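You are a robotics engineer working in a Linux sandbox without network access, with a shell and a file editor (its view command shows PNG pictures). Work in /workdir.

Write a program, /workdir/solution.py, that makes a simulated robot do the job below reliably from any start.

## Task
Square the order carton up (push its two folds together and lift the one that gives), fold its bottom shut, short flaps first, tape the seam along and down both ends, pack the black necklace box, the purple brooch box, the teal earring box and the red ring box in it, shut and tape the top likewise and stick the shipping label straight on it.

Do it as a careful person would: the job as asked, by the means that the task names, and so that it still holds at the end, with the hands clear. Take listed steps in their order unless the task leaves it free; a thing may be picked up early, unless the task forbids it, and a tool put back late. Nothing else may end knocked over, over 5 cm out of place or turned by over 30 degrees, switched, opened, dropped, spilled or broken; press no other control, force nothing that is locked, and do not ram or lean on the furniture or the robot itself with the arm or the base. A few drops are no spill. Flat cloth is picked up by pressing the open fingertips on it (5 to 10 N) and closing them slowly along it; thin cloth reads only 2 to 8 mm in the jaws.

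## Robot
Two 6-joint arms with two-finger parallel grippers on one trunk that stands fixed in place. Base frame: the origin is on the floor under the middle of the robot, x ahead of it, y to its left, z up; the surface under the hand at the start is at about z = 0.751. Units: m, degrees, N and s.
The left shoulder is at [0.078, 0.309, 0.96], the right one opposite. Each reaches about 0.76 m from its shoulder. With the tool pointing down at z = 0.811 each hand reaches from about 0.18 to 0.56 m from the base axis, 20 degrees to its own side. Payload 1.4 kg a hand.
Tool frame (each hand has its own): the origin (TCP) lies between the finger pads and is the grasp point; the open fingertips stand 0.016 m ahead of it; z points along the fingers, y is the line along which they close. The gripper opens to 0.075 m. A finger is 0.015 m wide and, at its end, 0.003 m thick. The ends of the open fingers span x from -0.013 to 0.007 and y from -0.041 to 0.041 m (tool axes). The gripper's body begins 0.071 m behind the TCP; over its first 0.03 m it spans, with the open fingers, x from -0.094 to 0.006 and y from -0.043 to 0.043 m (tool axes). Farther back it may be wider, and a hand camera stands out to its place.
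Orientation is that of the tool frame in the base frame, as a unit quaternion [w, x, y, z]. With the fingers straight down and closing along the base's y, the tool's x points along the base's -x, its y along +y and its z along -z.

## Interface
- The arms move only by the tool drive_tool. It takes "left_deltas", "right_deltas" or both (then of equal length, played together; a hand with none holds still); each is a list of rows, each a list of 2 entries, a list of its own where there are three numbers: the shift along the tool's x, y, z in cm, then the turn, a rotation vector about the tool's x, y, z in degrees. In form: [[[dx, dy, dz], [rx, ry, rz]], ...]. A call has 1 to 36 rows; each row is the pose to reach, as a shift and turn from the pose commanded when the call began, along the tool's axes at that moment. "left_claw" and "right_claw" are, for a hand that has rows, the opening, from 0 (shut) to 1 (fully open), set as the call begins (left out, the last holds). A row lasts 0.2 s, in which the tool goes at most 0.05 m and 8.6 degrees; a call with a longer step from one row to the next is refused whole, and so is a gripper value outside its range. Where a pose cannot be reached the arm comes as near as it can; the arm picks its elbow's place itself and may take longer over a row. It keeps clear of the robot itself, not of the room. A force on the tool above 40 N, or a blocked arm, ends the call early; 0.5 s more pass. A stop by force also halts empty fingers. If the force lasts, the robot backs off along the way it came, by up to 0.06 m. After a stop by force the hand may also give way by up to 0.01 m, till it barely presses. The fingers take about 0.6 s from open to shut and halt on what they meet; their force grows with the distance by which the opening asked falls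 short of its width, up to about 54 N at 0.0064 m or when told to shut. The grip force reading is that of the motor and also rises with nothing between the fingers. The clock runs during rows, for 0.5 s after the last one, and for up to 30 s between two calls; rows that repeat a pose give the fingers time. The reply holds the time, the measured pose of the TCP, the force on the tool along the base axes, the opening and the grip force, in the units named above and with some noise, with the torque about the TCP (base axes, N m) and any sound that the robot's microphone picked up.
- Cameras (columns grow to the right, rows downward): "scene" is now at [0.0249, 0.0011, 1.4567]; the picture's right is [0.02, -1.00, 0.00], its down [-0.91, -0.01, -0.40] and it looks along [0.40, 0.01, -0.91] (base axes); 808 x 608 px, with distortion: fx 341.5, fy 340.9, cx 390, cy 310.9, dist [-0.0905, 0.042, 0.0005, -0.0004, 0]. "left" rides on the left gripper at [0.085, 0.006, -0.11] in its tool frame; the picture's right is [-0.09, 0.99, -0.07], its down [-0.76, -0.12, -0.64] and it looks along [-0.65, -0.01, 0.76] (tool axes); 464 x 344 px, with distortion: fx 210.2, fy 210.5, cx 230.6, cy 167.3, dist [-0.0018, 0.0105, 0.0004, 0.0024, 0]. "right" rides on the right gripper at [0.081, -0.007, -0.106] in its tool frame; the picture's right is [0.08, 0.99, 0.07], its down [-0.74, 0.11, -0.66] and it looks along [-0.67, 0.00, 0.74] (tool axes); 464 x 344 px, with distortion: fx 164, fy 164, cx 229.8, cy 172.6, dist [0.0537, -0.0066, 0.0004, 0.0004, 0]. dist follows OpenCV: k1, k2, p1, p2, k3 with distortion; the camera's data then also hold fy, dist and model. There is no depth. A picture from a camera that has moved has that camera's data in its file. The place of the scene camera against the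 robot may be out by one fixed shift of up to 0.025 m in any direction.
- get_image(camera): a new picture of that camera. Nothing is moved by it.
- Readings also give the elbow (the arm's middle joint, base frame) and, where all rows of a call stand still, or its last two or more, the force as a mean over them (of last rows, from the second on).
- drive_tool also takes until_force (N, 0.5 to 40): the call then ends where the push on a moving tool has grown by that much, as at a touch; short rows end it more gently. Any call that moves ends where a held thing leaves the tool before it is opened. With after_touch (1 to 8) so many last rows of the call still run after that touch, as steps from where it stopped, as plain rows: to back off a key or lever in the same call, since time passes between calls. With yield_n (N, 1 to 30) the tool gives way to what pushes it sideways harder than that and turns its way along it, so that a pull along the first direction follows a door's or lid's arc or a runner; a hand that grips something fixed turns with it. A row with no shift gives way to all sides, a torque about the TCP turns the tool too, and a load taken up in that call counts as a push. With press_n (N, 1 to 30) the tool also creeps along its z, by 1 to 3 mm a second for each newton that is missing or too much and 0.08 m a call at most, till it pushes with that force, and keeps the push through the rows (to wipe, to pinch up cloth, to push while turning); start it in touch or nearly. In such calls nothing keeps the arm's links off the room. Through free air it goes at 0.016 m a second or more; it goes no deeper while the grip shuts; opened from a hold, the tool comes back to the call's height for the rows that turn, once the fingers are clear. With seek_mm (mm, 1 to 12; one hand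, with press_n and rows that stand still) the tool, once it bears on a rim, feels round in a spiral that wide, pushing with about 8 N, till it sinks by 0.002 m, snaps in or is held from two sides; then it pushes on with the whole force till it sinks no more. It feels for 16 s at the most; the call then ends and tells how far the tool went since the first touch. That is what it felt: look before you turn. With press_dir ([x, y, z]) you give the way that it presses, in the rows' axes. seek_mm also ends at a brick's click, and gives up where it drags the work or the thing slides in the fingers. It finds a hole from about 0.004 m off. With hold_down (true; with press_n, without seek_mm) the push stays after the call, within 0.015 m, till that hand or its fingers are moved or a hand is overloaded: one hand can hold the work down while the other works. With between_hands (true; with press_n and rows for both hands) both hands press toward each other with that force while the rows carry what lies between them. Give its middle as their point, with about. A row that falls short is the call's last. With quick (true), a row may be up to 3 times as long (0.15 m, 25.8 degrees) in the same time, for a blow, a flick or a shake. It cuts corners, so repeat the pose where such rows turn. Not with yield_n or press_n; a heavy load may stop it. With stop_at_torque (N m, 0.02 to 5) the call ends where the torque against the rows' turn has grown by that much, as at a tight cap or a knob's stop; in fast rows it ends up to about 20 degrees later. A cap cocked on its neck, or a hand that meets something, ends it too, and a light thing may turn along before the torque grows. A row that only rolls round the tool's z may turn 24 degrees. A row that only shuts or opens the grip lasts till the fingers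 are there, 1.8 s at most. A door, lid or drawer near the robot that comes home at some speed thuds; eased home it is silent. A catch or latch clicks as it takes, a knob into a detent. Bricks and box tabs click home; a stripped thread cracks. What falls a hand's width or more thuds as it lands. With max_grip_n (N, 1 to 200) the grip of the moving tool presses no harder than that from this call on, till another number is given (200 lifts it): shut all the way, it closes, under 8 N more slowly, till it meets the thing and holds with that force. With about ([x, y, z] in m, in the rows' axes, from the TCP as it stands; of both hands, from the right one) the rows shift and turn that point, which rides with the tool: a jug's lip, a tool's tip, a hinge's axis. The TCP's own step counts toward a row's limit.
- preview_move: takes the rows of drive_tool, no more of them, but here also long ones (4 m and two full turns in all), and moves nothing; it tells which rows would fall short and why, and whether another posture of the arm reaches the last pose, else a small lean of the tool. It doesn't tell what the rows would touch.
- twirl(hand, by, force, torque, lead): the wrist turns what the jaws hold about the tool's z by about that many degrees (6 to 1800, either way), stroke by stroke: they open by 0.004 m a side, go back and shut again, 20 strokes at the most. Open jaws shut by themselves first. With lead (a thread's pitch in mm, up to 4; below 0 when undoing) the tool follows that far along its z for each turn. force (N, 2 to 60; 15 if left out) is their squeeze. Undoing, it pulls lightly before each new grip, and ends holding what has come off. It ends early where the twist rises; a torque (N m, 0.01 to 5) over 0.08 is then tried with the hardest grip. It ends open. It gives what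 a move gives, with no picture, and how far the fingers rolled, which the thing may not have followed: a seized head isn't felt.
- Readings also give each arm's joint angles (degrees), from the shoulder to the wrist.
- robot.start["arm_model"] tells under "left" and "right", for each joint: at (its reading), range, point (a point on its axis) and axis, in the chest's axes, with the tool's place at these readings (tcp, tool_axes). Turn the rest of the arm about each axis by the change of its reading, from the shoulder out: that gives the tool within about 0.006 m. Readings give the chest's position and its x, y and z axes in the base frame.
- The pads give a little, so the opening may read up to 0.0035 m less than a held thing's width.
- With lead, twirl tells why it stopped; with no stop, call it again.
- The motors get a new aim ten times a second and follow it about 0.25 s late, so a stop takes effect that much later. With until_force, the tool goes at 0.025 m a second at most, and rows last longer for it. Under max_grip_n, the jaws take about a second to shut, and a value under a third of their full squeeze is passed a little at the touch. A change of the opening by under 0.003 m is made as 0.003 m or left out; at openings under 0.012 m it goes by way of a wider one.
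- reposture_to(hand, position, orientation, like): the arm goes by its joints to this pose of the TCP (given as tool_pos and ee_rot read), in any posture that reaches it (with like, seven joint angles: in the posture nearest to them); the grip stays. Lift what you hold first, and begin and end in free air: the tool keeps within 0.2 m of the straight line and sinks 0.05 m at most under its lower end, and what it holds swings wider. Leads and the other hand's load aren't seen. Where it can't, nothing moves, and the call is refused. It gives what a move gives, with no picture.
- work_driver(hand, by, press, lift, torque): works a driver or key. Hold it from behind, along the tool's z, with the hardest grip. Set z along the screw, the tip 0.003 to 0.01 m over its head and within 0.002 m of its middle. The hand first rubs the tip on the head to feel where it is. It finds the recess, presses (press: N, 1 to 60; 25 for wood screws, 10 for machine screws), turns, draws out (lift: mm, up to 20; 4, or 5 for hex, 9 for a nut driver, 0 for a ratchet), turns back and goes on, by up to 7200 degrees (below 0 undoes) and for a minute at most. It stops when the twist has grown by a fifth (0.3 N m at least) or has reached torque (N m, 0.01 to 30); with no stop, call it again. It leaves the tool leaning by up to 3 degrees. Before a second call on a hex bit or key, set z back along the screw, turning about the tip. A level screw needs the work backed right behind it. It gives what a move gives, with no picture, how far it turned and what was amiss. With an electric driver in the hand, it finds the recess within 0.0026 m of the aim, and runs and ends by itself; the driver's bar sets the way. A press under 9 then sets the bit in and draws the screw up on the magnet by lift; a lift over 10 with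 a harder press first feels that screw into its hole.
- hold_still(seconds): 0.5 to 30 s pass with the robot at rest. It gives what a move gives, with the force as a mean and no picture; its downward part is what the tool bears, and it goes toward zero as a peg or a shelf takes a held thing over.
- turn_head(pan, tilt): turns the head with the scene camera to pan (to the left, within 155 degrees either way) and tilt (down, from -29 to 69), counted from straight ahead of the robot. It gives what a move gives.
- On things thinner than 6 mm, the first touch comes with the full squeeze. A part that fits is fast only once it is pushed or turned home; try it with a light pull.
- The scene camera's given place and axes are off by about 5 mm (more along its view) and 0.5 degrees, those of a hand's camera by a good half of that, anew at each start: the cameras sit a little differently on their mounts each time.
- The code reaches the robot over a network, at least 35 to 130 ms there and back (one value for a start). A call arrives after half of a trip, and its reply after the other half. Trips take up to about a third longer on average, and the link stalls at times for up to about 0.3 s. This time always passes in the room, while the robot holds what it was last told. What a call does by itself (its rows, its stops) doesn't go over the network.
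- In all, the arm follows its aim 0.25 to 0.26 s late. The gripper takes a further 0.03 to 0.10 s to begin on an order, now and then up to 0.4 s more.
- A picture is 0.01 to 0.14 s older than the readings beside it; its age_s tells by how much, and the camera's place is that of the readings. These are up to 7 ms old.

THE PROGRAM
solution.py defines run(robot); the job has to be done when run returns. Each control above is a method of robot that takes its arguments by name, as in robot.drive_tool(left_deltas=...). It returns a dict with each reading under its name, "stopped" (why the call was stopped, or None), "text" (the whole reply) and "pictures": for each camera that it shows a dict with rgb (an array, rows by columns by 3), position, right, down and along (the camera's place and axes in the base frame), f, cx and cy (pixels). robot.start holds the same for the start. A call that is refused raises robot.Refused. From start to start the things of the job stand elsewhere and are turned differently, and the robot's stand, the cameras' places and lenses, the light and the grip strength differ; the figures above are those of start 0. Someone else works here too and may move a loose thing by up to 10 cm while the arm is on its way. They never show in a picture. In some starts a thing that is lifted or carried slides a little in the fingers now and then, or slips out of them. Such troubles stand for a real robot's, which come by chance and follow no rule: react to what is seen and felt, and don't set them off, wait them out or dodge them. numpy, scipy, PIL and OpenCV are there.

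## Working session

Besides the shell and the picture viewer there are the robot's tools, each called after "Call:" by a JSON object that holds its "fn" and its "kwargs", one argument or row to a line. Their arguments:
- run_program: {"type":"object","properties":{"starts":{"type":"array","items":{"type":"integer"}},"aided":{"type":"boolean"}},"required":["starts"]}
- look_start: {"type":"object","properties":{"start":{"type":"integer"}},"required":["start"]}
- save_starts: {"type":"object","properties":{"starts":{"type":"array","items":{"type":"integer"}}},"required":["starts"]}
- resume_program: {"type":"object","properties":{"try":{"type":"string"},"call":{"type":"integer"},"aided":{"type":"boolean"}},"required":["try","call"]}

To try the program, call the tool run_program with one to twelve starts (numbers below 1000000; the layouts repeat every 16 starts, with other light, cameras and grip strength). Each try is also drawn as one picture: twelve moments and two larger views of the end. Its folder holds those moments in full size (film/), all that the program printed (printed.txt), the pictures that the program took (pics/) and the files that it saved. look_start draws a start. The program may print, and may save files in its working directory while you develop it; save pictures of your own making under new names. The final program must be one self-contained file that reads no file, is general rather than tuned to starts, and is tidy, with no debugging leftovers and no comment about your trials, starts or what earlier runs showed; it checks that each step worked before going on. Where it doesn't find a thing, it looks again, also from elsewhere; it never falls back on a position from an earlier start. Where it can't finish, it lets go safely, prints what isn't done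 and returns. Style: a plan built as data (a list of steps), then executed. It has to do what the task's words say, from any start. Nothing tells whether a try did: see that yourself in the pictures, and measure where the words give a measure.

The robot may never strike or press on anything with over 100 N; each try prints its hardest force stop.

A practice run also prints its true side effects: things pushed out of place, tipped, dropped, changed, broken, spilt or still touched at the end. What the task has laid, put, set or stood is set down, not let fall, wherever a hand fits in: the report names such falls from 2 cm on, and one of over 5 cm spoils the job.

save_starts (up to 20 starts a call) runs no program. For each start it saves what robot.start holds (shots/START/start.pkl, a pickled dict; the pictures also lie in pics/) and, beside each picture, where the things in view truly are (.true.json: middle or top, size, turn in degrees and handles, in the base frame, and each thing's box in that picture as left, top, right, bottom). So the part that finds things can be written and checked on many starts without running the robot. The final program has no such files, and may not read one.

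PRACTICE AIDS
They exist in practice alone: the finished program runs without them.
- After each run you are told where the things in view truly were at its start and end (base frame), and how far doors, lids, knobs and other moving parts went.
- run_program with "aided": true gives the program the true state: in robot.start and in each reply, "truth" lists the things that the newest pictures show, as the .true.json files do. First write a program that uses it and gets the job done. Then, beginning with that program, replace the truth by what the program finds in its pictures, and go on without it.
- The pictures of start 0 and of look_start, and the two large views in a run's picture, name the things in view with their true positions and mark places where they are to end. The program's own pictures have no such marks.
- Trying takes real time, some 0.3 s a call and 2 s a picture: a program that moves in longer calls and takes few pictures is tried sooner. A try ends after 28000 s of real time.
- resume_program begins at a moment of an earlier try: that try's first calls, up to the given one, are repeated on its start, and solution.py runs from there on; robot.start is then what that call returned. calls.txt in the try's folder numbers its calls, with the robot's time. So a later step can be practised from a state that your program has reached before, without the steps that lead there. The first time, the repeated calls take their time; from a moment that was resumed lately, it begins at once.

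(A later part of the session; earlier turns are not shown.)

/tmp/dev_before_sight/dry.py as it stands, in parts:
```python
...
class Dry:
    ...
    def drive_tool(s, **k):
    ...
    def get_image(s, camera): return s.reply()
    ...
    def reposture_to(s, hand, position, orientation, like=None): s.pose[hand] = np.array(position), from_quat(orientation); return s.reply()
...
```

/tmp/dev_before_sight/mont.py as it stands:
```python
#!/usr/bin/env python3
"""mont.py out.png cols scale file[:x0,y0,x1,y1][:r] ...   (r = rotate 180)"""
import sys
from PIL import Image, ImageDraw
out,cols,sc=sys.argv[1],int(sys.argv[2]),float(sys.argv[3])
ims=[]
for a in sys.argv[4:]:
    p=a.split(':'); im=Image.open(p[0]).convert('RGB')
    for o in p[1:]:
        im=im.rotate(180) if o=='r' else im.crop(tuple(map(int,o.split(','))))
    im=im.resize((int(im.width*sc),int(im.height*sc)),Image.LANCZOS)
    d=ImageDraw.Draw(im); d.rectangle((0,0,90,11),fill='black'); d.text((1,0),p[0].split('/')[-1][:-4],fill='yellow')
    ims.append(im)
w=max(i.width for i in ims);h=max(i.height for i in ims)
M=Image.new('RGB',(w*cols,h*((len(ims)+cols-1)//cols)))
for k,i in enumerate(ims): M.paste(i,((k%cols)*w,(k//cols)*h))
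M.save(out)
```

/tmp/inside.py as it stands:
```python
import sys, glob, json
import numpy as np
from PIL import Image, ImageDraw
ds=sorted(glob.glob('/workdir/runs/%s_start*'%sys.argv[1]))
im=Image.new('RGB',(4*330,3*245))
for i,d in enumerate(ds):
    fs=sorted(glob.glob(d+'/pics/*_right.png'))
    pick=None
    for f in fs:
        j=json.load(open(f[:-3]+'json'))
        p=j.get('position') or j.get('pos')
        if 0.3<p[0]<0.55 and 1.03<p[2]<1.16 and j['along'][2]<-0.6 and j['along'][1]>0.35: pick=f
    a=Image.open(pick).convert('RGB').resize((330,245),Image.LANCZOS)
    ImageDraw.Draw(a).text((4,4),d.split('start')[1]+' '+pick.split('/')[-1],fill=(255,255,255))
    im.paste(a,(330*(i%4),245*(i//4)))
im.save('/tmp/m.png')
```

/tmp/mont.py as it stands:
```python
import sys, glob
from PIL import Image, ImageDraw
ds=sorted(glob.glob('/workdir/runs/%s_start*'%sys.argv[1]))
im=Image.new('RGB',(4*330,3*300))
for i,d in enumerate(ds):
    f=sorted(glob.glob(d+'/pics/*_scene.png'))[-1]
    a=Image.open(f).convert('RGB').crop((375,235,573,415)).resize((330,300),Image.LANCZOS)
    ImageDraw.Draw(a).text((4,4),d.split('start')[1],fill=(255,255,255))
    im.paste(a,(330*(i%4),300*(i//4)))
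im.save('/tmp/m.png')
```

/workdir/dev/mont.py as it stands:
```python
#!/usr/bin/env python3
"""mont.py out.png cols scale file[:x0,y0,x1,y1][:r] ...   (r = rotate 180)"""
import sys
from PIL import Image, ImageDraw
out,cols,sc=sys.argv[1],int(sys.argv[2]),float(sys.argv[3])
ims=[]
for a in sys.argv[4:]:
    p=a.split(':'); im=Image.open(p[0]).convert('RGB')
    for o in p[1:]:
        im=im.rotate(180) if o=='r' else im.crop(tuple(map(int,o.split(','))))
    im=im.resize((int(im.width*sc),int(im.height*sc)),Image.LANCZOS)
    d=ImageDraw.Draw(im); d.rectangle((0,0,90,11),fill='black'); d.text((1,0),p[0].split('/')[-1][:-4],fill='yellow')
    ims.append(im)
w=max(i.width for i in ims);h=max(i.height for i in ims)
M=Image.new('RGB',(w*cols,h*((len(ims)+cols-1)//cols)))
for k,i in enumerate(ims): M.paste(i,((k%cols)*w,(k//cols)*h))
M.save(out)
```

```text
truly, at the start (base frame, m): order carton middle [0.485, -0.188, 0.757], turned -92.0 degrees; black necklace box middle [0.434, 0.191, 0.77], turned -97.0 degrees; order carton inside top [0.443, -0.186, 0.831], turned -92.0 degrees; purple brooch box middle [0.436, 0.056, 0.772], turned -122.0 degrees; teal earring box middle [0.528, 0.078, 0.771], turned -124.0 degrees; red ring box middle [0.557, 0.179, 0.776], turned -98.0 degrees; shipping label middle [0.682, 0.063, 0.831], turned -100.0 degrees; order carton left bottom flap middle [0.406, -0.152, 0.763], turned to 0.0 degrees (shut 90.0, open 0.0); order carton front bottom flap middle [0.401, -0.185, 0.757], turned to 0.0 degrees (shut 90.0, open 0.0); order carton back bottom flap middle [0.396, -0.33, 0.766], turned to 0.0 degrees (shut 90.0, open 0.0); order carton left wall middle [0.487, -0.155, 0.763], turned to 2.0 degrees (shut 90.0, open 0.0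); order carton back wall middle [0.48, -0.333, 0.766], turned to 178.0 degrees (shut 90.0, open 0.0); order carton left top flap middle [0.567, -0.158, 0.763], turned to 0.0 degrees (shut 90.0, open 0.0); order carton front top flap middle [0.57, -0.191, 0.757], turned to 0.0 degrees (shut 90.0, open 0.0); order carton back top flap middle [0.564, -0.336, 0.766], turned to 0.0 degrees (shut 90.0, open 0.0); flower brooch middle [0.667, 0.463, 0.76], turned 175.0 degrees
truly, at the end (base frame, m): order carton middle [0.402, -0.266, 0.805], turned 134.0 degrees; red ring box middle [0.49, -0.272, 0.782], turned -46.0 degrees; shipping label middle [0.435, -0.233, 0.854], turned -137.0 degrees; order carton front top flap middle [0.429, -0.24, 0.852], turned to 90.3 degrees (shut 90.0, open 0.0); red tape gun middle [0.515, -0.51, 0.785], turned 33.0 degrees; order carton left top flap middle [0.501, -0.264, 0.849], turned to 90.0 degrees (shut 90.0, open 0.0); order carton left wall middle [0.527, -0.289, 0.805], turned to 87.3 degrees (shut 90.0, open 0.0); order carton right top flap middle [0.407, -0.16, 0.849], turned to 90.0 degrees (shut 90.0, open 0.0); order carton back top flap middle [0.478, -0.184, 0.852], turned to 90.3 degrees (shut 90.0, open 0.0); flower brooch middle [0.667, 0.463, 0.76], turned 175.0 degrees; order slip middle [0.663, 0.34, 0.756], turned -87.0 degrees
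truly, parts that move: order carton left bottom flap turns from 90 (shut) to 0 (open) degrees: 0 at the start, 0 to 165 on the way, 89.8 at the end; order carton front bottom flap turns from 90 (shut) to 0 (open) degrees: 0 at the start, -6.7 to 90.3 on the way, 90 at the end; order carton back bottom flap turns from 90 (shut) to 0 (open) degrees: 0 at the start, -7.1 to 90.3 on the way, 90 at the end; order carton left wall turns from 90 (shut) to 0 (open) degrees: 2 at the start, 2 to 135 on the way, 87.3 at the end; order carton back wall turns from 90 (shut) to 0 (open) degrees: 178 at the start, 45 to 178 on the way, 92.7 at the end; order carton left top flap turns from 90 (shut) to 0 (open) degrees: 0 at the start, -0.3 to 128.5 on the way, 90 at the end; order carton front top flap turns from 90 (shut) to 0 (open) degrees: 0 at the start, -1.2 to 90.3 on the way, 90.3 at the end; order carton back top flap turns from 90 (shut) to 0 (open) degrees: 0 at the start, -2.2 to 90.3 on the way, 90.3 at the end
The order is packed, taped and labelled.

start 2069: the program ran to its end; ended at 890 s after 518 calls; force stops 0; side effects: none; picture: runs/120_start2069/film.png
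truly, at the start (base frame, m): order carton middle [0.475, -0.264, 0.758], turned -75.0 degrees; black necklace box middle [0.454, 0.093, 0.771], turned 178.0 degrees; order carton inside top [0.435, -0.275, 0.832], turned -75.0 degrees; purple brooch box middle [0.391, -0.053, 0.773], turned -123.0 degrees; teal earring box middle [0.516, -0.046, 0.772], turned -81.0 degrees; red ring box middle [0.558, 0.049, 0.777], turned -83.0 degrees; shipping label middle [0.644, -0.043, 0.832], turned -112.0 degrees; order carton front bottom flap middle [0.394, -0.286, 0.758], turned to 0.0 degrees (shut 90.0, open 0.0); order carton left bottom flap middle [0.389, -0.253, 0.764], turned to 0.0 degrees (shut 90.0, open 0.0); order carton back bottom flap middle [0.432, -0.426, 0.767], turned to 0.0 degrees (shut 90.0, open 0.0); order carton left wall middle [0.467, -0.232, 0.764], turned to 2.0 degrees (shut 90.0, open 0.0); order carton back wall middle [0.513, -0.404, 0.767], turned to 178.0 degrees (shut 90.0, open 0.0); order carton left top flap middle [0.545, -0.211, 0.764], turned to 0.0 degrees (shut 90.0, open 0.0); order carton front top flap middle [0.557, -0.242, 0.758], turned to 0.0 degrees (shut 90.0, open 0.0); order carton back top flap middle [0.594, -0.382, 0.767], turned to 0.0 degrees (shut 90.0, open 0.0); red tape gun middle [0.514, -0.595, 0.786], turned 9.0 degrees
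truly, at the end (base frame, m): order carton middle [0.403, -0.264, 0.805], turned 134.0 degrees; red ring box middle [0.493, -0.271, 0.783], turned 44.0 degrees; shipping label middle [0.436, -0.23, 0.854], turned -136.0 degrees; order carton front top flap middle [0.429, -0.238, 0.853], turned to 90.3 degrees (shut 90.0, open 0.0); red tape gun middle [0.521, -0.602, 0.786], turned 24.0 degrees; order carton left top flap middle [0.501, -0.262, 0.85], turned to 90.0 degrees (shut 90.0, open 0.0); order carton left wall middle [0.528, -0.287, 0.805], turned to 87.4 degrees (shut 90.0, open 0.0); order carton right top flap middle [0.407, -0.159, 0.85], turned to 90.0 degrees (shut 90.0, open 0.0); order carton back top flap middle [0.479, -0.182, 0.853], turned to 90.3 degrees (shut 90.0, open 0.0); flower brooch middle [0.652, 0.35, 0.761], turned 176.0 degrees; bead bracelet middle [0.678, 0.449, 0.763]; order carton right wall middle [0.38, -0.133, 0.805], turned to 87.4 degrees (shut 90.0, open 0.0)
truly, parts that move: order carton front bottom flap turns from 90 (shut) to 0 (open) degrees: 0 at the start, -3.8 to 90.4 on the way, 90 at the end; order carton left bottom flap turns from 90 (shut) to 0 (open) degrees: 0 at the start, 0 to 162.8 on the way, 89.8 at the end; order carton back bottom flap turns from 90 (shut) to 0 (open) degrees: 0 at the start, -6.7 to 90.3 on the way, 90 at the end; order carton left wall turns from 90 (shut) to 0 (open) degrees: 2 at the start, 2 to 135 on the way, 87.4 at the end; order carton back wall turns from 90 (shut) to 0 (open) degrees: 178 at the start, 45 to 178 on the way, 92.6 at the end; order carton left top flap turns from 90 (shut) to 0 (open) degrees: 0 at the start, -0.4 to 128.5 on the way, 90 at the end; order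 carton front top flap turns from 90 (shut) to 0 (open) degrees: 0 at the start, -1.1 to 90.4 on the way, 90.3 at the end; order carton back top flap turns from 90 (shut) to 0 (open) degrees: 0 at the start, -3.4 to 90.3 on the way, 90.3 at the end
The order is packed, taped and labelled.

start 2080: the program ran to its end; ended at 835 s after 510 calls; force stops 0; side effects: none; picture: runs/120_start2080/film.png
truly, at the start (base frame, m): order carton middle [0.407, -0.197, 0.753], turned -122.0 degrees; black necklace box middle [0.35, 0.165, 0.765], turned 89.0 degrees; order carton inside top [0.371, -0.175, 0.827], turned -122.0 degrees; purple brooch box middle [0.334, 0.034, 0.767], turned 172.0 degrees; teal earring box middle [0.469, 0.064, 0.766], turned -102.0 degrees; red ring box middle [0.47, 0.169, 0.771], turned -96.0 degrees; shipping label middle [0.589, 0.061, 0.826], turned -97.0 degrees; order carton front bottom flap middle [0.335, -0.153, 0.753], turned to 0.0 degrees (shut 90.0, open 0.0); order carton back bottom flap middle [0.259, -0.276, 0.761], turned to 0.0 degrees (shut 90.0, open 0.0); order carton left bottom flap middle [0.355, -0.127, 0.759], turned to 0.0 degrees (shut 90.0, open 0.0); order carton back wall middle [0.331, -0.321, 0.761], turned to 178.0 degrees (shut 90.0, open 0.0); order carton left wall middle [0.424, -0.169, 0.759], turned to 2.0 degrees (shut 90.0, open 0.0); order carton front top flap middle [0.479, -0.241, 0.753], turned to 0.0 degrees (shut 90.0, open 0.0); order carton back top flap middle [0.403, -0.365, 0.761], turned to 0.0 degrees (shut 90.0, open 0.0); order carton left top flap middle [0.493, -0.212, 0.759], turned to 0.0 degrees (shut 90.0, open 0.0); red tape gun middle [0.433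, -0.507, 0.78], turned 7.0 degrees
truly, at the end (base frame, m): order carton middle [0.404, -0.272, 0.8], turned 133.0 degrees; red ring box middle [0.488, -0.275, 0.777], turned 134.0 degrees; shipping label middle [0.437, -0.241, 0.849], turned -136.0 degrees; red tape gun middle [0.438, -0.504, 0.78], turned 21.0 degrees; order carton front top flap middle [0.431, -0.247, 0.847], turned to 90.3 degrees (shut 90.0, open 0.0); order carton left top flap middle [0.502, -0.27, 0.844], turned to 90.0 degrees (shut 90.0, open 0.0); order slip middle [0.59, 0.346, 0.752], turned -51.0 degrees; flower brooch middle [0.607, 0.462, 0.756], turned 173.0 degrees; order carton left wall middle [0.529, -0.296, 0.8], turned to 87.3 degrees (shut 90.0, open 0.0); order carton right top flap middle [0.409, -0.167, 0.844], turned to 90.0 degrees (shut 90.0, open 0.0); bracelet sleeve middle [0.523, -0.737, 0.757], turned -97.0 degrees; order carton back top flap middle [0.48, -0.191, 0.847], turned to 90.3 degrees (shut 90.0, open 0.0); bead bracelet middle [0.639, 0.559, 0.757]; order carton right wall middle [0.382, -0.141, 0.8], turned to 87.3 degrees (shut 90.0, open 0.0)
truly, parts that move: order carton front bottom flap turns from 90 (shut) to 0 (open) degrees: 0 at the start, -0.7 to 90.4 on the way, 90 at the end; order carton back bottom flap turns from 90 (shut) to 0 (open) degrees: 0 at the start, -7.4 to 90.3 on the way, 90.1 at the end; order carton left bottom flap turns from 90 (shut) to 0 (open) degrees: 0 at the start, 0 to 165.9 on the way, 89.9 at the end; order carton back wall turns from 90 (shut) to 0 (open) degrees: 178 at the start, 45 to 178 on the way, 92.7 at the end; order carton left wall turns from 90 (shut) to 0 (open) degrees: 2 at the start,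 2 to 135 on the way, 87.3 at the end; order carton front top flap turns from 90 (shut) to 0 (open) degrees: 0 at the start, -2 to 90.3 on the way, 90.3 at the end; order carton back top flap turns from 90 (shut) to 0 (open) degrees: 0 at the start, -2.9 to 90.3 on the way, 90.3 at the end; order carton left top flap turns from 90 (shut) to 0 (open) degrees: 0 at the start, -0.1 to 127.1 on the way, 90 at the end
The order is packed, taped and labelled.

start 2098: the program ran to its end; ended at 979 s after 549 calls; force stops 0; side effects: none; picture: runs/120_start2098/film.png
truly, at the start (base frame, m): order carton middle [0.402, -0.263, 0.756], turned -14.0 degrees; black necklace box middle [0.342, 0.07, 0.769], turned -110.0 degrees; order carton inside top [0.392, -0.304, 0.83], turned -14.0 degrees; purple brooch box middle [0.332, -0.028, 0.771], turned 73.0 degrees; teal earring box middle [0.425, -0.071, 0.77], turned -86.0 degrees; red ring box middle [0.472, 0.055, 0.775], turned -76.0 degrees; shipping label middle [0.575, -0.05, 0.83], turned -101.0 degrees; order carton left wall middle [0.37, -0.255, 0.762], turned to 2.0 degrees (shut 90.0, open 0.0); order carton left bottom flap middle [0.351, -0.333, 0.762], turned to 0.0 degrees (shut 90.0, open 0.0); order carton left top flap middle [0.389, -0.176, 0.762], turned to 0.0 degrees (shut 90.0, open 0.0); order carton front bottom flap middle [0.382, -0.344, 0.756], turned to 0.0 degrees (shut 90.0, open 0.0); order carton front top flap middle [0.422, -0.181, 0.756], turned to 0.0 degrees (shut 90.0, open 0.0); order carton back wall middle [0.542, -0.297, 0.765], turned to 178.0 degrees (shut 90.0, open 0.0); flower brooch middle [0.556, 0.351, 0.76], turned 176.0 degrees;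 order carton back bottom flap middle [0.522, -0.379, 0.765], turned to 0.0 degrees (shut 90.0, open 0.0); order carton back top flap middle [0.563, -0.216, 0.765], turned to 0.0 degrees (shut 90.0, open 0.0)
truly, at the end (base frame, m): order carton middle [0.396, -0.265, 0.804], turned 132.0 degrees; order carton inside top [0.451, -0.215, 0.762], turned 132.0 degrees; red ring box middle [0.48, -0.272, 0.781], turned 133.0 degrees; shipping label middle [0.436, -0.233, 0.853], turned -138.0 degrees; red tape gun middle [0.428, -0.606, 0.784], turned 15.0 degrees; flower brooch middle [0.556, 0.351, 0.76], turned 176.0 degrees; order carton front top flap middle [0.424, -0.24, 0.851], turned to 90.3 degrees (shut 90.0, open 0.0); bead bracelet middle [0.583, 0.449, 0.761]; order carton left top flap middle [0.495, -0.266, 0.848], turned to 90.0 degrees (shut 90.0, open 0.0); order slip middle [0.557, 0.23, 0.755], turned -62.0 degrees; order carton left wall middle [0.521, -0.292, 0.804], turned to 87.5 degrees (shut 90.0, open 0.0); order carton right top flap middle [0.404, -0.16, 0.848], turned to 90.0 degrees (shut 90.0, open 0.0); order carton back top flap middle [0.475, -0.186, 0.851], turned to 90.3 degrees (shut 90.0, open 0.0); gift box lid middle [0.686, 0.338, 0.782], turned 179.0 degrees; order carton right wall middle [0.378, -0.134, 0.804], turned to 87.5 degrees (shut 90.0, open 0.0); gift box middle [0.686, 0.338, 0.77], turned 179.0 degrees
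truly, parts that move: order carton left wall turns from 90 (shut) to 0 (open) degrees: 2 at the start, 2 to 135 on the way, 87.5 at the end; order carton left bottom flap turns from 90 (shut) to 0 (open) degrees: 0 at the start, 0 to 163.3 on the way, 89.8 at the end; order carton left top flap turns from 90 (shut) to 0 (open) degrees: 0 at the start, -0.9 to 128.5 on the way, 90 at the end; order carton front bottom flap turns from 90 (shut) to 0 (open) degrees: 0 at the start, -6 to 90.4 on the way, 90 at the end; order carton front top flap turns from 90 (shut) to 0 (open) degrees: 0 at the start, -0.6 to 90.3 on the way, 90.3 at the end; order carton back wall turns from 90 (shut) to 0 (open) degrees: 178 at the start, 45 to 178 on the way, 92.5 at the end; order carton back bottom flap turns from 90 (shut) to 0 (open) degrees: 0 at the start, -23.1 to 90.3 on the way, 90 at the end; order carton back top flap turns from 90 (shut) to 0 (open) degrees: 0 at the start, -2.2 to 90.3 on the way, 90.3 at the end
The order is packed, taped and labelled.

start 2116: the program ran to its end; ended at 916 s after 532 calls; force stops 0; side effects: none; picture: runs/120_start2116/film.png
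truly, at the start (base frame, m): order carton middle [0.477, -0.191, 0.746], turned -85.0 degrees; black necklace box middle [0.321, 0.123, 0.758], turned 115.0 degrees; order carton inside top [0.435, -0.195, 0.82], turned -85.0 degrees; purple brooch box middle [0.253, 0.003, 0.76], turned 168.0 degrees; teal earring box middle [0.393, 0.051, 0.759], turned -87.0 degrees; red ring box middle [0.445, 0.149, 0.764], turned -36.0 degrees; shipping label middle [0.531, 0.06, 0.82], turned -84.0 degrees; order carton front bottom flap middle [0.393, -0.199, 0.746], turned to 0.0 degrees (shut 90.0, open 0.0); order carton left bottom flap middle [0.393, -0.166, 0.752], turned to 0.0 degrees (shut 90.0, open 0.0); order carton back bottom flap middle [0.407, -0.343, 0.754], turned to 0.0 degrees (shut 90.0, open 0.0); order carton left wall middle [0.474, -0.159, 0.752], turned to 2.0 degrees (shut 90.0, open 0.0); order carton back wall middle [0.491, -0.335, 0.754], turned to 178.0 degrees (shut 90.0, open 0.0); flower brooch middle [0.46, 0.455, 0.749], turned -174.0 degrees; order carton left top flap middle [0.554, -0.151, 0.752], turned to 0.0 degrees (shut 90.0, open 0.0); order carton front top flap middle [0.56, -0.183, 0.746], turned to 0.0 degrees (shut 90.0, open 0.0); order slip middle [0.482, 0.333, 0.745], turned -69.0 degrees
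truly, at the end (base frame, m): order carton middle [0.404, -0.264, 0.793], turned 132.0 degrees; order carton inside top [0.459, -0.215, 0.751], turned 132.0 degrees; red ring box middle [0.492, -0.277, 0.771], turned 130.0 degrees; shipping label middle [0.438, -0.231, 0.842], turned -139.0 degrees; flower brooch middle [0.46, 0.455, 0.749], turned -174.0 degrees; order slip middle [0.482, 0.333, 0.745], turned -69.0 degrees; bead bracelet middle [0.469, 0.557, 0.751]; red tape gun middle [0.495, -0.515, 0.773], turned 28.0 degrees; order carton front top flap middle [0.431, -0.24, 0.841], turned to 90.3 degrees (shut 90.0, open 0.0); gift box lid middle [0.589, 0.464, 0.771], turned -171.0 degrees; gift box middle [0.589, 0.464, 0.759], turned -171.0 degrees; order carton left top flap middle [0.504, -0.267, 0.837], turned to 90.0 degrees (shut 90.0, open 0.0); hang tag middle [0.603, 0.34, 0.745], turned -79.0 degrees; order carton left wall middle [0.529, -0.293, 0.793], turned to 88.3 degrees (shut 90.0, open 0.0); paid stamp middle [0.607, 0.581, 0.78], turned -84.0 degrees; order carton front bottom flap middle [0.431, -0.24, 0.746], turned to 90.0 degrees (shut 90.0, open 0.0)
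truly, parts that move: order carton front bottom flap turns from 90 (shut) to 0 (open) degrees: 0 at the start, -1.2 to 90.4 on the way, 90 at the end; order carton left bottom flap turns from 90 (shut) to 0 (open) degrees: 0 at the start, 0 to 165.2 on the way, 89.9 at the end; order carton back bottom flap turns from 90 (shut) to 0 (open) degrees: 0 at the start, -5.8 to 90.4 on the way, 90 at the end; order carton left wall turns from 90 (shut) to 0 (open) degrees: 2 at the start, 2 to 135 on the way, 88.3 at the end; order carton back wall turns from 90 (shut) to 0 (open) degrees: 178 at the start, 45 to 178 on the way, 91.7 at the end; order carton left top flap turns from 90 (shut) to 0 (open) degrees: 0 at the start, 0 to 128.4 on the way, 90 at the end; order carton front top flap turns from 90 (shut) to 0 (open) degrees: 0 at the start, -1.4 to 90.4 on the way, 90.3 at the end; eyelet press lever turns from 0 (shut) to 50 (open) degrees: -0 at the start, -0 to -0 on the way, -0 at the end
The order is packed, taped and labelled.

start 2137: the program ran to its end; ended at 831 s after 502 calls; force stops 0; side effects: none; picture: runs/120_start2137/film.png
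truly, at the start (base frame, m): black necklace box middle [0.378, 0.259, 0.759], turned -107.0 degrees; order carton inside top [0.454, -0.065, 0.82], turned -124.0 degrees; purple brooch box middle [0.32, 0.173, 0.761], turned -134.0 degrees; teal earring box middle [0.445, 0.169, 0.76], turned -94.0 degrees; red ring box middle [0.499, 0.29, 0.765], turned -102.0 degrees; shipping label middle [0.582, 0.181, 0.82], turned -88.0 degrees; order carton back bottom flap middle [0.339, -0.162, 0.755], turned to 0.0 degrees (shut 90.0, open 0.0); order carton right bottom flap middle [0.324, -0.191, 0.749], turned to -0.0 degrees (shut 90.0, open 0.0); order carton front bottom flap middle [0.419, -0.041, 0.746], turned to 0.0 degrees (shut 90.0, open 0.0); order carton left bottom flap middle [0.44, -0.016, 0.752], turned to 0.0 degrees (shut 90.0, open 0.0); order carton back wall middle [0.409, -0.209, 0.755], turned to 178.0 degrees (shut 90.0, open 0.0); order carton left wall middle [0.507, -0.061, 0.752], turned to 2.0 degrees (shut 90.0, open 0.0); label feeder middle [0.608, 0.182, 0.782], turned -88.0 degrees; order carton back top flap middle [0.479, -0.255, 0.755], turned to 0.0 degrees (shut 90.0, open 0.0); order carton front top flap middle [0.559, -0.135, 0.746], turned to 0.0 degrees (shut 90.0, open 0.0); order carton left top flap middle [0.575, -0.106, 0.752], turned to 0.0 degrees (shut 90.0, open 0.0)
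truly, at the end (base frame, m): order carton middle [0.389, -0.271, 0.794], turned 135.0 degrees; red ring box middle [0.479, -0.277, 0.771], turned -44.0 degrees; shipping label middle [0.427, -0.237, 0.843], turned -134.0 degrees; order carton front top flap middle [0.415, -0.245, 0.841], turned to 90.3 degrees (shut 90.0, open 0.0); order slip middle [0.583, 0.473, 0.745], turned -90.0 degrees; order carton left top flap middle [0.488, -0.267, 0.838], turned to 90.0 degrees (shut 90.0, open 0.0); flower brooch middle [0.577, 0.583, 0.749], turned -180.0 degrees; order carton left wall middle [0.515, -0.292, 0.794], turned to 87.7 degrees (shut 90.0, open 0.0); order carton right top flap middle [0.391, -0.167, 0.838], turned to 90.0 degrees (shut 90.0, open 0.0); order carton front bottom flap middle [0.415, -0.245, 0.746], turned to 90.0 degrees (shut 90.0, open 0.0); red tape gun middle [0.544, -0.382, 0.774], turned 27.0 degrees; order carton back top flap middle [0.464, -0.188, 0.841], turned to 90.3 degrees (shut 90.0, open 0.0); label feeder middle [0.607, 0.182, 0.782], turned -88.0 degrees; order carton right wall middle [0.364, -0.142, 0.794], turned to 87.7 degrees (shut 90.0, open 0.0)
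truly, parts that move: order carton back bottom flap turns from 90 (shut) to 0 (open) degrees: 0 at the start, -5.1 to 90.3 on the way, 90.1 at the end; order carton right bottom flap turns from 90 (shut) to 0 (open) degrees: -0 at the start, -0 to 165.6 on the way, 89.7 at the end; order carton front bottom flap turns from 90 (shut) to 0 (open) degrees: 0 at the start, -1.2 to 90.4 on the way, 90 at the end; order carton left bottom flap turns from 90 (shut) to 0 (open) degrees: 0 at the start, -1.5 to 165.2 on the way, 89.9 at the end; order carton back wall turns from 90 (shut) to 0 (open) degrees: 178 at the start, 45 to 178 on the way, 92.3 at the end; order carton left wall turns from 90 (shut) to 0 (open) degrees: 2 at the start, 2 to 135 on the way, 87.7 at the end; order carton back top flap turns from 90 (shut) to 0 (open) degrees: 0 at the start, -3.4 to 90.3 on the way, 90.3 at the end; order carton front top flap turns from 90 (shut) to 0 (open) degrees: 0 at the start, -0.4 to 90.4 on the way, 90.3 at the end
The order is packed, taped and labelled.

start 2154: the program ran to its end; ended at 854 s after 501 calls; force stops 0; side effects: none; picture: runs/120_start2154/film.png
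truly, at the start (base frame, m): order carton middle [0.531, -0.232, 0.758], turned -111.0 degrees; black necklace box middle [0.4, 0.118, 0.77], turned 75.0 degrees; order carton inside top [0.492, -0.217, 0.832], turned -111.0 degrees; purple brooch box middle [0.342, -0.016, 0.772], turned 149.0 degrees; teal earring box middle [0.52, -0.013, 0.771], turned -88.0 degrees; red ring box middle [0.525, 0.101, 0.776], turned -51.0 degrees; shipping label middle [0.628, -0.027, 0.831], turned -96.0 degrees; order carton back bottom flap middle [0.399, -0.336, 0.766], turned to 0.0 degrees (shut 90.0, open 0.0); order carton front bottom flap middle [0.452, -0.201, 0.758], turned to 0.0 degrees (shut 90.0, open 0.0); order carton back wall middle [0.478, -0.367, 0.766], turned to 178.0 degrees (shut 90.0, open 0.0); order carton left bottom flap middle [0.468, -0.172, 0.764], turned to 0.0 degrees (shut 90.0, open 0.0); order carton left wall middle [0.543, -0.202, 0.764], turned to 2.0 degrees (shut 90.0, open 0.0); order carton back top flap middle [0.556, -0.398, 0.766], turned to 0.0 degrees (shut 90.0, open 0.0); order carton front top flap middle [0.609, -0.263, 0.758], turned to 0.0 degrees (shut 90.0, open 0.0); order carton left top flap middle [0.618, -0.232, 0.764], turned to 0.0 degrees (shut 90.0, open 0.0); red tape gun middle [0.499, -0.57, 0.785], turned -3.0 degrees
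truly, at the end (base frame, m): order carton middle [0.401, -0.268, 0.805], turned 133.0 degrees; red ring box middle [0.488, -0.277, 0.782], turned 43.0 degrees; shipping label middle [0.438, -0.239, 0.854], turned -137.0 degrees; order carton front top flap middle [0.428, -0.243, 0.852], turned to 90.3 degrees (shut 90.0, open 0.0); red tape gun middle [0.496, -0.565, 0.785], turned -3.0 degrees; order carton left top flap middle [0.5, -0.267, 0.849], turned to 90.0 degrees (shut 90.0, open 0.0); order carton left wall middle [0.526, -0.293, 0.805], turned to 87.3 degrees (shut 90.0, open 0.0); order carton right top flap middle [0.407, -0.163, 0.849], turned to 90.0 degrees (shut 90.0, open 0.0); order carton back top flap middle [0.479, -0.187, 0.852], turned to 90.3 degrees (shut 90.0, open 0.0); flower brooch middle [0.639, 0.374, 0.761], turned 174.0 degrees; bead bracelet middle [0.67, 0.471, 0.762]; order carton right wall middle [0.381, -0.137, 0.805], turned to 87.3 degrees (shut 90.0, open 0.0); order slip middle [0.635, 0.253, 0.756], turned -50.0 degrees
truly, parts that move: order carton back bottom flap turns from 90 (shut) to 0 (open) degrees: 0 at the start, -7.4 to 90.3 on the way, 90.1 at the end; order carton front bottom flap turns from 90 (shut) to 0 (open) degrees: 0 at the start, -1.5 to 90.4 on the way, 90.1 at the end; order carton back wall turns from 90 (shut) to 0 (open) degrees: 178 at the start, 45 to 178 on the way, 92.7 at the end; order carton left bottom flap turns from 90 (shut) to 0 (open) degrees: 0 at the start, -0.5 to 165.8 on the way, 89.8 at the end; order carton left wall turns from 90 (shut) to 0 (open) degrees: 2 at the start, 2 to 135 on the way, 87.3 at the end; order carton back top flap turns from 90 (shut) to 0 (open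) degrees: 0 at the start, -2.6 to 90.3 on the way, 90.3 at the end; order carton front top flap turns from 90 (shut) to 0 (open) degrees: 0 at the start, -0.8 to 90.3 on the way, 90.3 at the end; order carton left top flap turns from 90 (shut) to 0 (open) degrees: 0 at the start, -0.2 to 128.5 on the way, 90 at the end
The order is packed, taped and labelled.

start 2172: the program ran to its end; ended at 837 s after 491 calls; force stops 0; side effects: none; picture: runs/120_start2172/film.png
truly, at the start (base frame, m): order carton middle [0.502, -0.057, 0.743], turned -98.0 degrees; black necklace box middle [0.356, 0.255, 0.756], turned -67.0 degrees; order carton inside top [0.46, -0.052, 0.817], turned -98.0 degrees; purple brooch box middle [0.378, 0.132, 0.758], turned -14.0 degrees; teal earring box middle [0.491, 0.148, 0.757], turned -79.0 degrees; red ring box middle [0.484, 0.244, 0.762], turned -101.0 degrees; shipping label middle [0.602, 0.173, 0.817], turned -91.0 degrees; order carton back bottom flap middle [0.4, -0.19, 0.752], turned to 0.0 degrees (shut 90.0, open 0.0); order carton front bottom flap middle [0.419, -0.046, 0.743], turned to 0.0 degrees (shut 90.0, open 0.0); order carton left bottom flap middle [0.426, -0.014, 0.749], turned to 0.0 degrees (shut 90.0, open 0.0); order carton back wall middle [0.483, -0.201, 0.752], turned to 178.0 degrees (shut 90.0, open 0.0); order carton left wall middle [0.506, -0.025, 0.749], turned to 2.0 degrees (shut 90.0, open 0.0); order carton back top flap middle [0.567, -0.212, 0.752], turned to 0.0 degrees (shut 90.0, open 0.0); order carton front top flap middle [0.586, -0.069, 0.743], turned to 0.0 degrees (shut 90.0, open 0.0); order carton left top flap middle [0.587, -0.036, 0.749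], turned to 0.0 degrees (shut 90.0, open 0.0); label feeder middle [0.628, 0.172, 0.779], turned -91.0 degrees
truly, at the end (base frame, m): order carton middle [0.401, -0.267, 0.791], turned 134.0 degrees; red ring box middle [0.486, -0.275, 0.768], turned 44.0 degrees; shipping label middle [0.435, -0.231, 0.84], turned -136.0 degrees; order carton front top flap middle [0.428, -0.242, 0.838], turned to 90.3 degrees (shut 90.0, open 0.0); order carton left top flap middle [0.5, -0.264, 0.835], turned to 90.0 degrees (shut 90.0, open 0.0); order slip middle [0.56, 0.454, 0.742], turned -145.0 degrees; flower brooch middle [0.552, 0.572, 0.747], turned -175.0 degrees; order carton left wall middle [0.527, -0.29, 0.791], turned to 87.4 degrees (shut 90.0, open 0.0); order carton right top flap middle [0.404, -0.162, 0.835], turned to 90.0 degrees (shut 90.0, open 0.0); order carton back top flap middle [0.476, -0.185, 0.838], turned to 90.3 degrees (shut 90.0, open 0.0); order carton right wall middle [0.377, -0.137, 0.791], turned to 87.4 degrees (shut 90.0, open 0.0); red tape gun middle [0.596, -0.409, 0.771], turned 5.0 degrees; bead bracelet middle [0.564, 0.673, 0.748]
truly, parts that move: order carton back bottom flap turns from 90 (shut) to 0 (open) degrees: 0 at the start, -5.4 to 90.3 on the way, 90 at the end; order carton front bottom flap turns from 90 (shut) to 0 (open) degrees: 0 at the start, -1.5 to 90.4 on the way, 90.1 at the end; order carton left bottom flap turns from 90 (shut) to 0 (open) degrees: 0 at the start, 0 to 162.4 on the way, 89.7 at the end; order carton back wall turns from 90 (shut) to 0 (open) degrees: 178 at the start, 45 to 178 on the way, 92.6 at the end; order carton left wall turns from 90 (shut) to 0 (open) degrees: 2 at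 the start, 2 to 135 on the way, 87.4 at the end; order carton back top flap turns from 90 (shut) to 0 (open) degrees: 0 at the start, -2.1 to 90.3 on the way, 90.3 at the end; order carton front top flap turns from 90 (shut) to 0 (open) degrees: 0 at the start, -1 to 90.3 on the way, 90.3 at the end; order carton left top flap turns from 90 (shut) to 0 (open) degrees: 0 at the start, 0 to 128.5 on the way, 90 at the end
The order is packed, taped and labelled.

start 2191: the program ran to its end; ended at 795 s after 482 calls; force stops 0; side effects: none; picture: runs/120_start2191/film.png
truly, at the start (base frame, m): order carton middle [0.456, -0.072, 0.743], turned -88.0 degrees; black necklace box middle [0.349, 0.254, 0.755], turned 80.0 degrees; order carton inside top [0.414, -0.074, 0.817], turned -88.0 degrees; purple brooch box middle [0.334, 0.165, 0.757], turned -141.0 degrees; teal earring box middle [0.449, 0.18, 0.756], turned -123.0 degrees; red ring box middle [0.473, 0.311, 0.761], turned -74.0 degrees; shipping label middle [0.594, 0.181, 0.816], turned -79.0 degrees; order carton front bottom flap middle [0.372, -0.075, 0.743], turned to 0.0 degrees (shut 90.0, open 0.0); order carton left bottom flap middle [0.374, -0.043, 0.749], turned to 0.0 degrees (shut 90.0, open 0.0); order carton back bottom flap middle [0.377, -0.22, 0.751], turned to 0.0 degrees (shut 90.0, open 0.0); order carton left wall middle [0.454, -0.04, 0.749], turned to 2.0 degrees (shut 90.0, open 0.0); order carton back wall middle [0.461, -0.217, 0.751], turned to 178.0 degrees (shut 90.0, open 0.0); order carton left top flap middle [0.535, -0.037, 0.749], turned to 0.0 degrees (shut 90.0, open 0.0); order carton front top flap middle [0.54, -0.069, 0.743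], turned to 0.0 degrees (shut 90.0, open 0.0); order carton back top flap middle [0.545, -0.214, 0.751], turned to 0.0 degrees (shut 90.0, open 0.0); label feeder middle [0.62, 0.186, 0.779], turned -79.0 degrees
truly, at the end (base frame, m): order carton middle [0.399, -0.269, 0.79], turned 134.0 degrees; red ring box middle [0.491, -0.275, 0.767], turned 133.0 degrees; shipping label middle [0.432, -0.234, 0.839], turned -136.0 degrees; order slip middle [0.536, 0.469, 0.741], turned -84.0 degrees; order carton front top flap middle [0.426, -0.243, 0.837], turned to 90.3 degrees (shut 90.0, open 0.0); flower brooch middle [0.518, 0.578, 0.746], turned -174.0 degrees; order carton left top flap middle [0.498, -0.265, 0.834], turned to 90.0 degrees (shut 90.0, open 0.0); order carton left wall middle [0.525, -0.291, 0.79], turned to 87.7 degrees (shut 90.0, open 0.0); order carton right top flap middle [0.402, -0.164, 0.834], turned to 90.0 degrees (shut 90.0, open 0.0); red tape gun middle [0.56, -0.397, 0.77], turned 45.0 degrees; bead bracelet middle [0.527, 0.679, 0.747]; order carton back top flap middle [0.475, -0.186, 0.837], turned to 90.3 degrees (shut 90.0, open 0.0); hang tag middle [0.662, 0.463, 0.741], turned -79.0 degrees; gift box lid middle [0.648, 0.587, 0.768], turned -171.0 degrees; order carton right wall middle [0.375, -0.139, 0.79], turned to 87.7 degrees (shut 90.0, open 0.0)
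truly, parts that move: order carton front bottom flap turns from 90 (shut) to 0 (open) degrees: 0 at the start, -0.8 to 90.4 on the way, 90.1 at the end; order carton left bottom flap turns from 90 (shut) to 0 (open) degrees: 0 at the start, -0.3 to 163.3 on the way, 89.9 at the end; order carton back bottom flap turns from 90 (shut) to 0 (open) degrees: 0 at the start, -10.9 to 90.3 on the way, 90.1 at the end; order carton left wall turns from 90 (shut) to 0 (open) degrees: 2 at the start, 2 to 135 on the way, 87.7 at the end; order carton back wall turns from 90 (shut) to 0 (open) degrees: 178 at the start, 45 to 178 on the way, 92.3 at the end; order carton left top flap turns from 90 (shut) to 0 (open) degrees: 0 at the start, -0.9 to 128.6 on the way, 90 at the end; order carton front top flap turns from 90 (shut) to 0 (open) degrees: 0 at the start, -1.3 to 90.3 on the way, 90.3 at the end; order carton back top flap turns from 90 (shut) to 0 (open) degrees: 0 at the start, -3.4 to 90.3 on the way, 90.3 at the end
The order is packed, taped and labelled.
```

```bash
cd /workdir && python3 /tmp/mont.py 120 && cp /tmp/m.png /tmp/a.png && python3 /tmp/inside.py 120 && python3 - <<'EOP'
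import glob
from PIL import Image, ImageDraw
a=Image.open('/tmp/a.png').resize((990,675),Image.LANCZOS); b=Image.open('/tmp/m.png').resize((990,551),Image.LANCZOS)
m=Image.new('RGB',(990,1226)); m.paste(a,(0,0)); m.paste(b,(0,675)); m.save('/tmp/v.png')
cases=[]
for d in sorted(glob.glob('runs/120_*')):
    L=[l.split() for l in open(d+'/calls.txt') if l[0].isdigit()]
    cases+=[(d,int(l[0]),L) for l in L if l[3]=='hold_still' and int(l[0])>40]
m=Image.new('RGB',(4*320,(len(cases)+1)//2*206))
for i,(d,n,L) in enumerate(cases):
    P=sorted(glob.glob(d+'/pics/*.png')); G=[int(l[0]) for l in L if l[3]=='get_image']
    pics=dict(zip(G[::-1],P[::-1])); fs={k:f for k,f in pics.items() if 'scene' in f}
    a=max(k for k in fs if k<n); b=min(k for k in fs if k>n)
    print(d[-4:], n, ''.join(pics[int(l[0])].split('_')[-1][0] if int(l[0]) in pics else l[3][0].upper() for l in L if n-9<=int(l[0])<=n+12))
    for j,k in enumerate((a,b)):
        im=Image.open(fs[k]).convert('RGB').crop((200,150,660,446)).resize((320,206),Image.LANCZOS)
        ImageDraw.Draw(im).text((4,192),'%s #%d (retry at %d)'%(d.split('start')[1],k,n),fill=(255,255,255))
        m.paste(im,(320*(2*(i%2)+j),206*(i//2)))
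m.save('/tmp/w.png')
EOP
cmp solution.py dev/final_120.txt && echo same
```

```text
2043 345 DDDDsDrDDHDDDDsssDDrDs
2116 261 DDDDsDrDDHDDDDsssDDrDs
same
```

View /tmp/v.png

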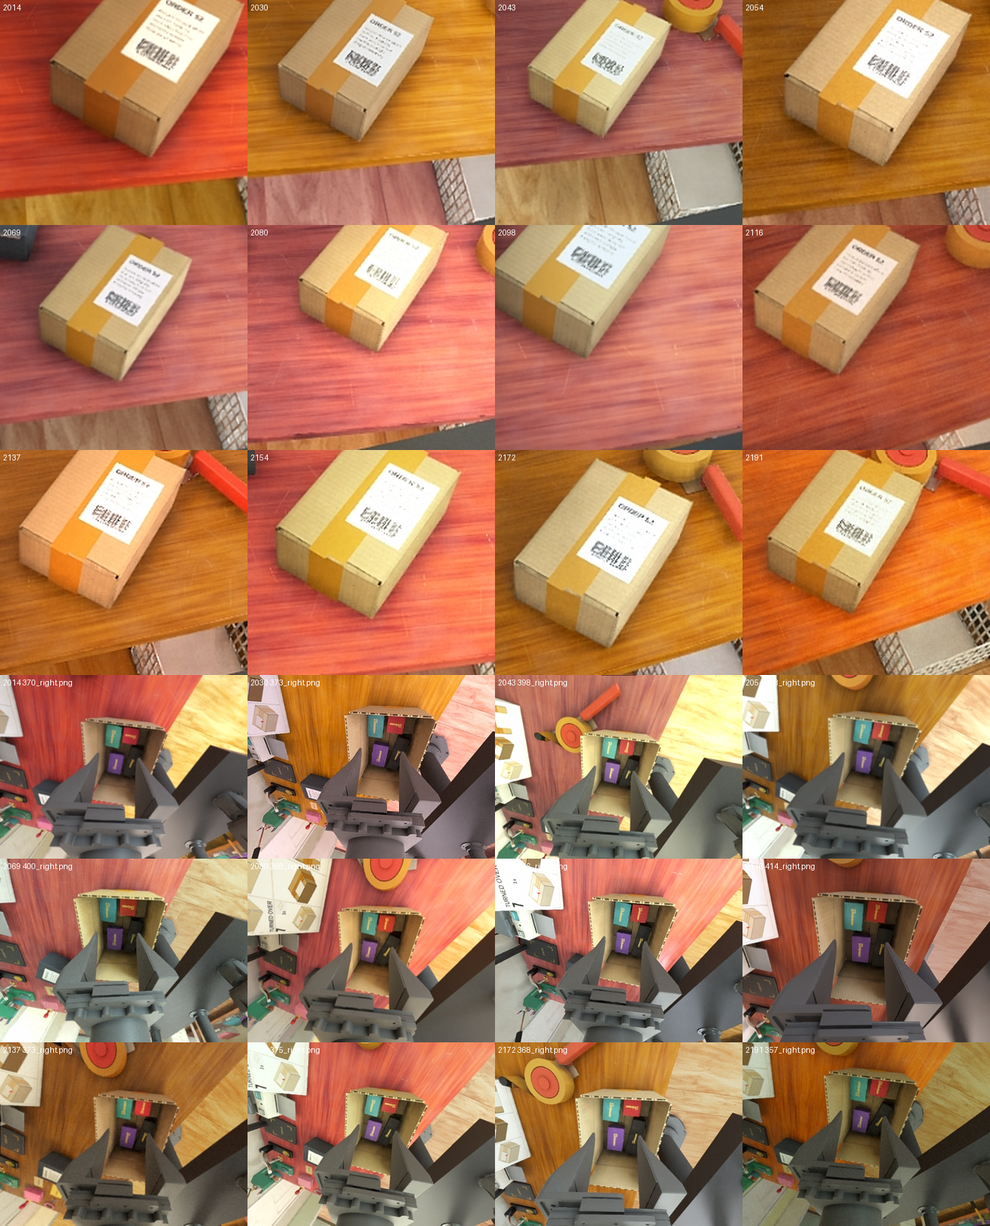

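View /tmp/w.png

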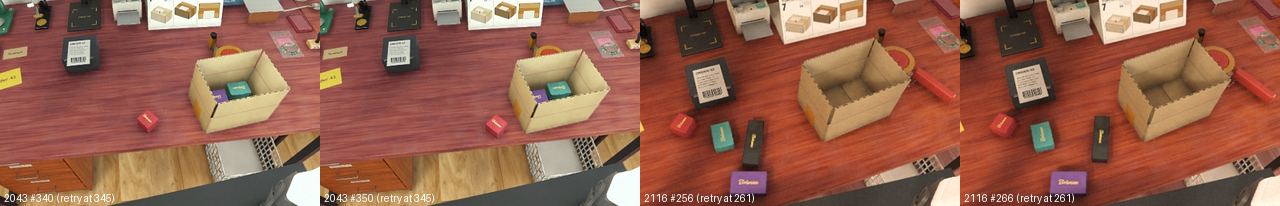

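```bash
cd /workdir && cat > solution.py <<'EOP'
import math
def run(robot):
    a = math.radians(-75) / 2
    for z in (1.0, 0.92):
        robot.reposture_to(hand="right", position=[0.57, -0.37, z], orientation=[0, math.cos(a), math.sin(a), 0])
    robot.drive_tool(right_deltas=[[[0, 0, 0], [0, 0, 0]]], right_claw=1)
    robot.get_image(camera="right")
EOP
```

```text
(no output)
```

Call:
{"fn": "resume_program", "kwargs": {
  "try": "120_start2069",
  "call": 518
}}

```text
start 2069: the program crashed; ended at 890 s after 1 calls; force stops 0; side effects: none; picture: runs/121_start2069/film.png
truly, at the start (base frame, m): order carton middle [0.475, -0.264, 0.758], turned -75.0 degrees; black necklace box middle [0.454, 0.093, 0.771], turned 178.0 degrees; order carton inside top [0.435, -0.275, 0.832], turned -75.0 degrees; purple brooch box middle [0.391, -0.053, 0.773], turned -123.0 degrees; teal earring box middle [0.516, -0.046, 0.772], turned -81.0 degrees; red ring box middle [0.558, 0.049, 0.777], turned -83.0 degrees; shipping label middle [0.644, -0.043, 0.832], turned -112.0 degrees; order carton front bottom flap middle [0.394, -0.286, 0.758], turned to 0.0 degrees (shut 90.0, open 0.0); order carton left bottom flap middle [0.389, -0.253, 0.764], turned to 0.0 degrees (shut 90.0, open 0.0); order carton back bottom flap middle [0.432, -0.426, 0.767], turned to 0.0 degrees (shut 90.0, open 0.0); order carton left wall middle [0.467, -0.232, 0.764], turned to 2.0 degrees (shut 90.0, open 0.0); order carton back wall middle [0.513, -0.404, 0.767], turned to 178.0 degrees (shut 90.0, open 0.0); order carton left top flap middle [0.545, -0.211, 0.764], turned to 0.0 degrees (shut 90.0, open 0.0); order carton front top flap middle [0.557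, -0.242, 0.758], turned to 0.0 degrees (shut 90.0, open 0.0); order carton back top flap middle [0.594, -0.382, 0.767], turned to 0.0 degrees (shut 90.0, open 0.0); red tape gun middle [0.514, -0.595, 0.786], turned 9.0 degrees
truly, at the end (base frame, m): order carton middle [0.403, -0.264, 0.805], turned 134.0 degrees; black necklace box middle [0.401, -0.214, 0.777], turned 37.0 degrees; purple brooch box middle [0.442, -0.162, 0.779], turned -137.0 degrees; teal earring box middle [0.525, -0.218, 0.778], turned 42.0 degrees; red ring box middle [0.493, -0.271, 0.783], turned 44.0 degrees; shipping label middle [0.436, -0.23, 0.854], turned -136.0 degrees; order carton front top flap middle [0.429, -0.238, 0.853], turned to 90.3 degrees (shut 90.0, open 0.0); red tape gun middle [0.521, -0.602, 0.786], turned 24.0 degrees; order carton left top flap middle [0.501, -0.262, 0.85], turned to 90.0 degrees (shut 90.0, open 0.0); order carton left wall middle [0.528, -0.287, 0.805], turned to 87.4 degrees (shut 90.0, open 0.0); order carton right top flap middle [0.407, -0.159, 0.85], turned to 90.0 degrees (shut 90.0, open 0.0); order carton back top flap middle [0.479, -0.182, 0.853], turned to 90.3 degrees (shut 90.0, open 0.0); flower brooch middle [0.652, 0.35, 0.761], turned 176.0 degrees; bead bracelet middle [0.678, 0.449, 0.763]; order carton right wall middle [0.38, -0.133, 0.805], turned to 87.4 degrees (shut 90.0, open 0.0)
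truly, parts that move: order carton front bottom flap turns from 90 (shut) to 0 (open) degrees: 0 at the start, -3.8 to 90.4 on the way, 90 at the end; order carton left bottom flap turns from 90 (shut) to 0 (open) degrees: 0 at the start, 0 to 162.8 on the way, 89.7 at the end; order carton back bottom flap turns from 90 (shut) to 0 (open) degrees: 0 at the start, -6.7 to 90.3 on the way, 90 at the end; order carton left wall turns from 90 (shut) to 0 (open) degrees: 2 at the start, 2 to 135 on the way, 87.4 at the end; order carton back wall turns from 90 (shut) to 0 (open) degrees: 178 at the start, 45 to 178 on the way, 92.6 at the end; order carton left top flap turns from 90 (shut) to 0 (open) degrees: 0 at the start, -0.4 to 128.5 on the way, 90 at the end; order carton front top flap turns from 90 (shut) to 0 (open) degrees: 0 at the start, -1.1 to 90.4 on the way, 90.3 at the end; order carton back top flap turns from 90 (shut) to 0 (open) degrees: 0 at the start, -3.4 to 90.3 on the way, 90.3 at the end
Traceback (most recent call last):
  File "solution.py", line 5, in run
    robot.reposture_to(hand="right", position=[0.57, -0.37, z], orientation=[0, math.cos(a), math.sin(a), 0])
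    ~~~~~~~~~~~~~~~~~~^^^^^^^^^^^^^^^^^^^^^^^^^^^^^^^^^^^^^^^^^^^^^^^^^^^^^^^^^^^^^^^^^^^^^^^^^^^^^^^^^^^^^^^
Refused: it found no way there; nothing moved
```

```bash
cd /workdir && cp dev/final_120.txt solution.py && cmp solution.py dev/final_solution.txt && python3 -m py_compile solution.py && wc -l solution.py && python3 -c "
import glob; from PIL import Image
Image.open(sorted(glob.glob('/workdir/runs/121_start2069/pics/*_right.png'))[-1]).resize((696,516),Image.LANCZOS).save('/tmp/v.png')"
```

```text
2721 solution.pyTraceback (most recent call last):
  File "<string>", line 3, in <module>
    Image.open(sorted(glob.glob('/workdir/runs/121_start2069/pics/*_right.png'))[-1]).resize((696,516),Image.LANCZOS).save('/tmp/v.png')
               ~~~~~~~~~~~~~~~~~~~~~~~~~~~~~~~~~~~~~~~~~~~~~~~~~~~~~~~~~~~~~~~~~^^^^
IndexError: list index out of range
```

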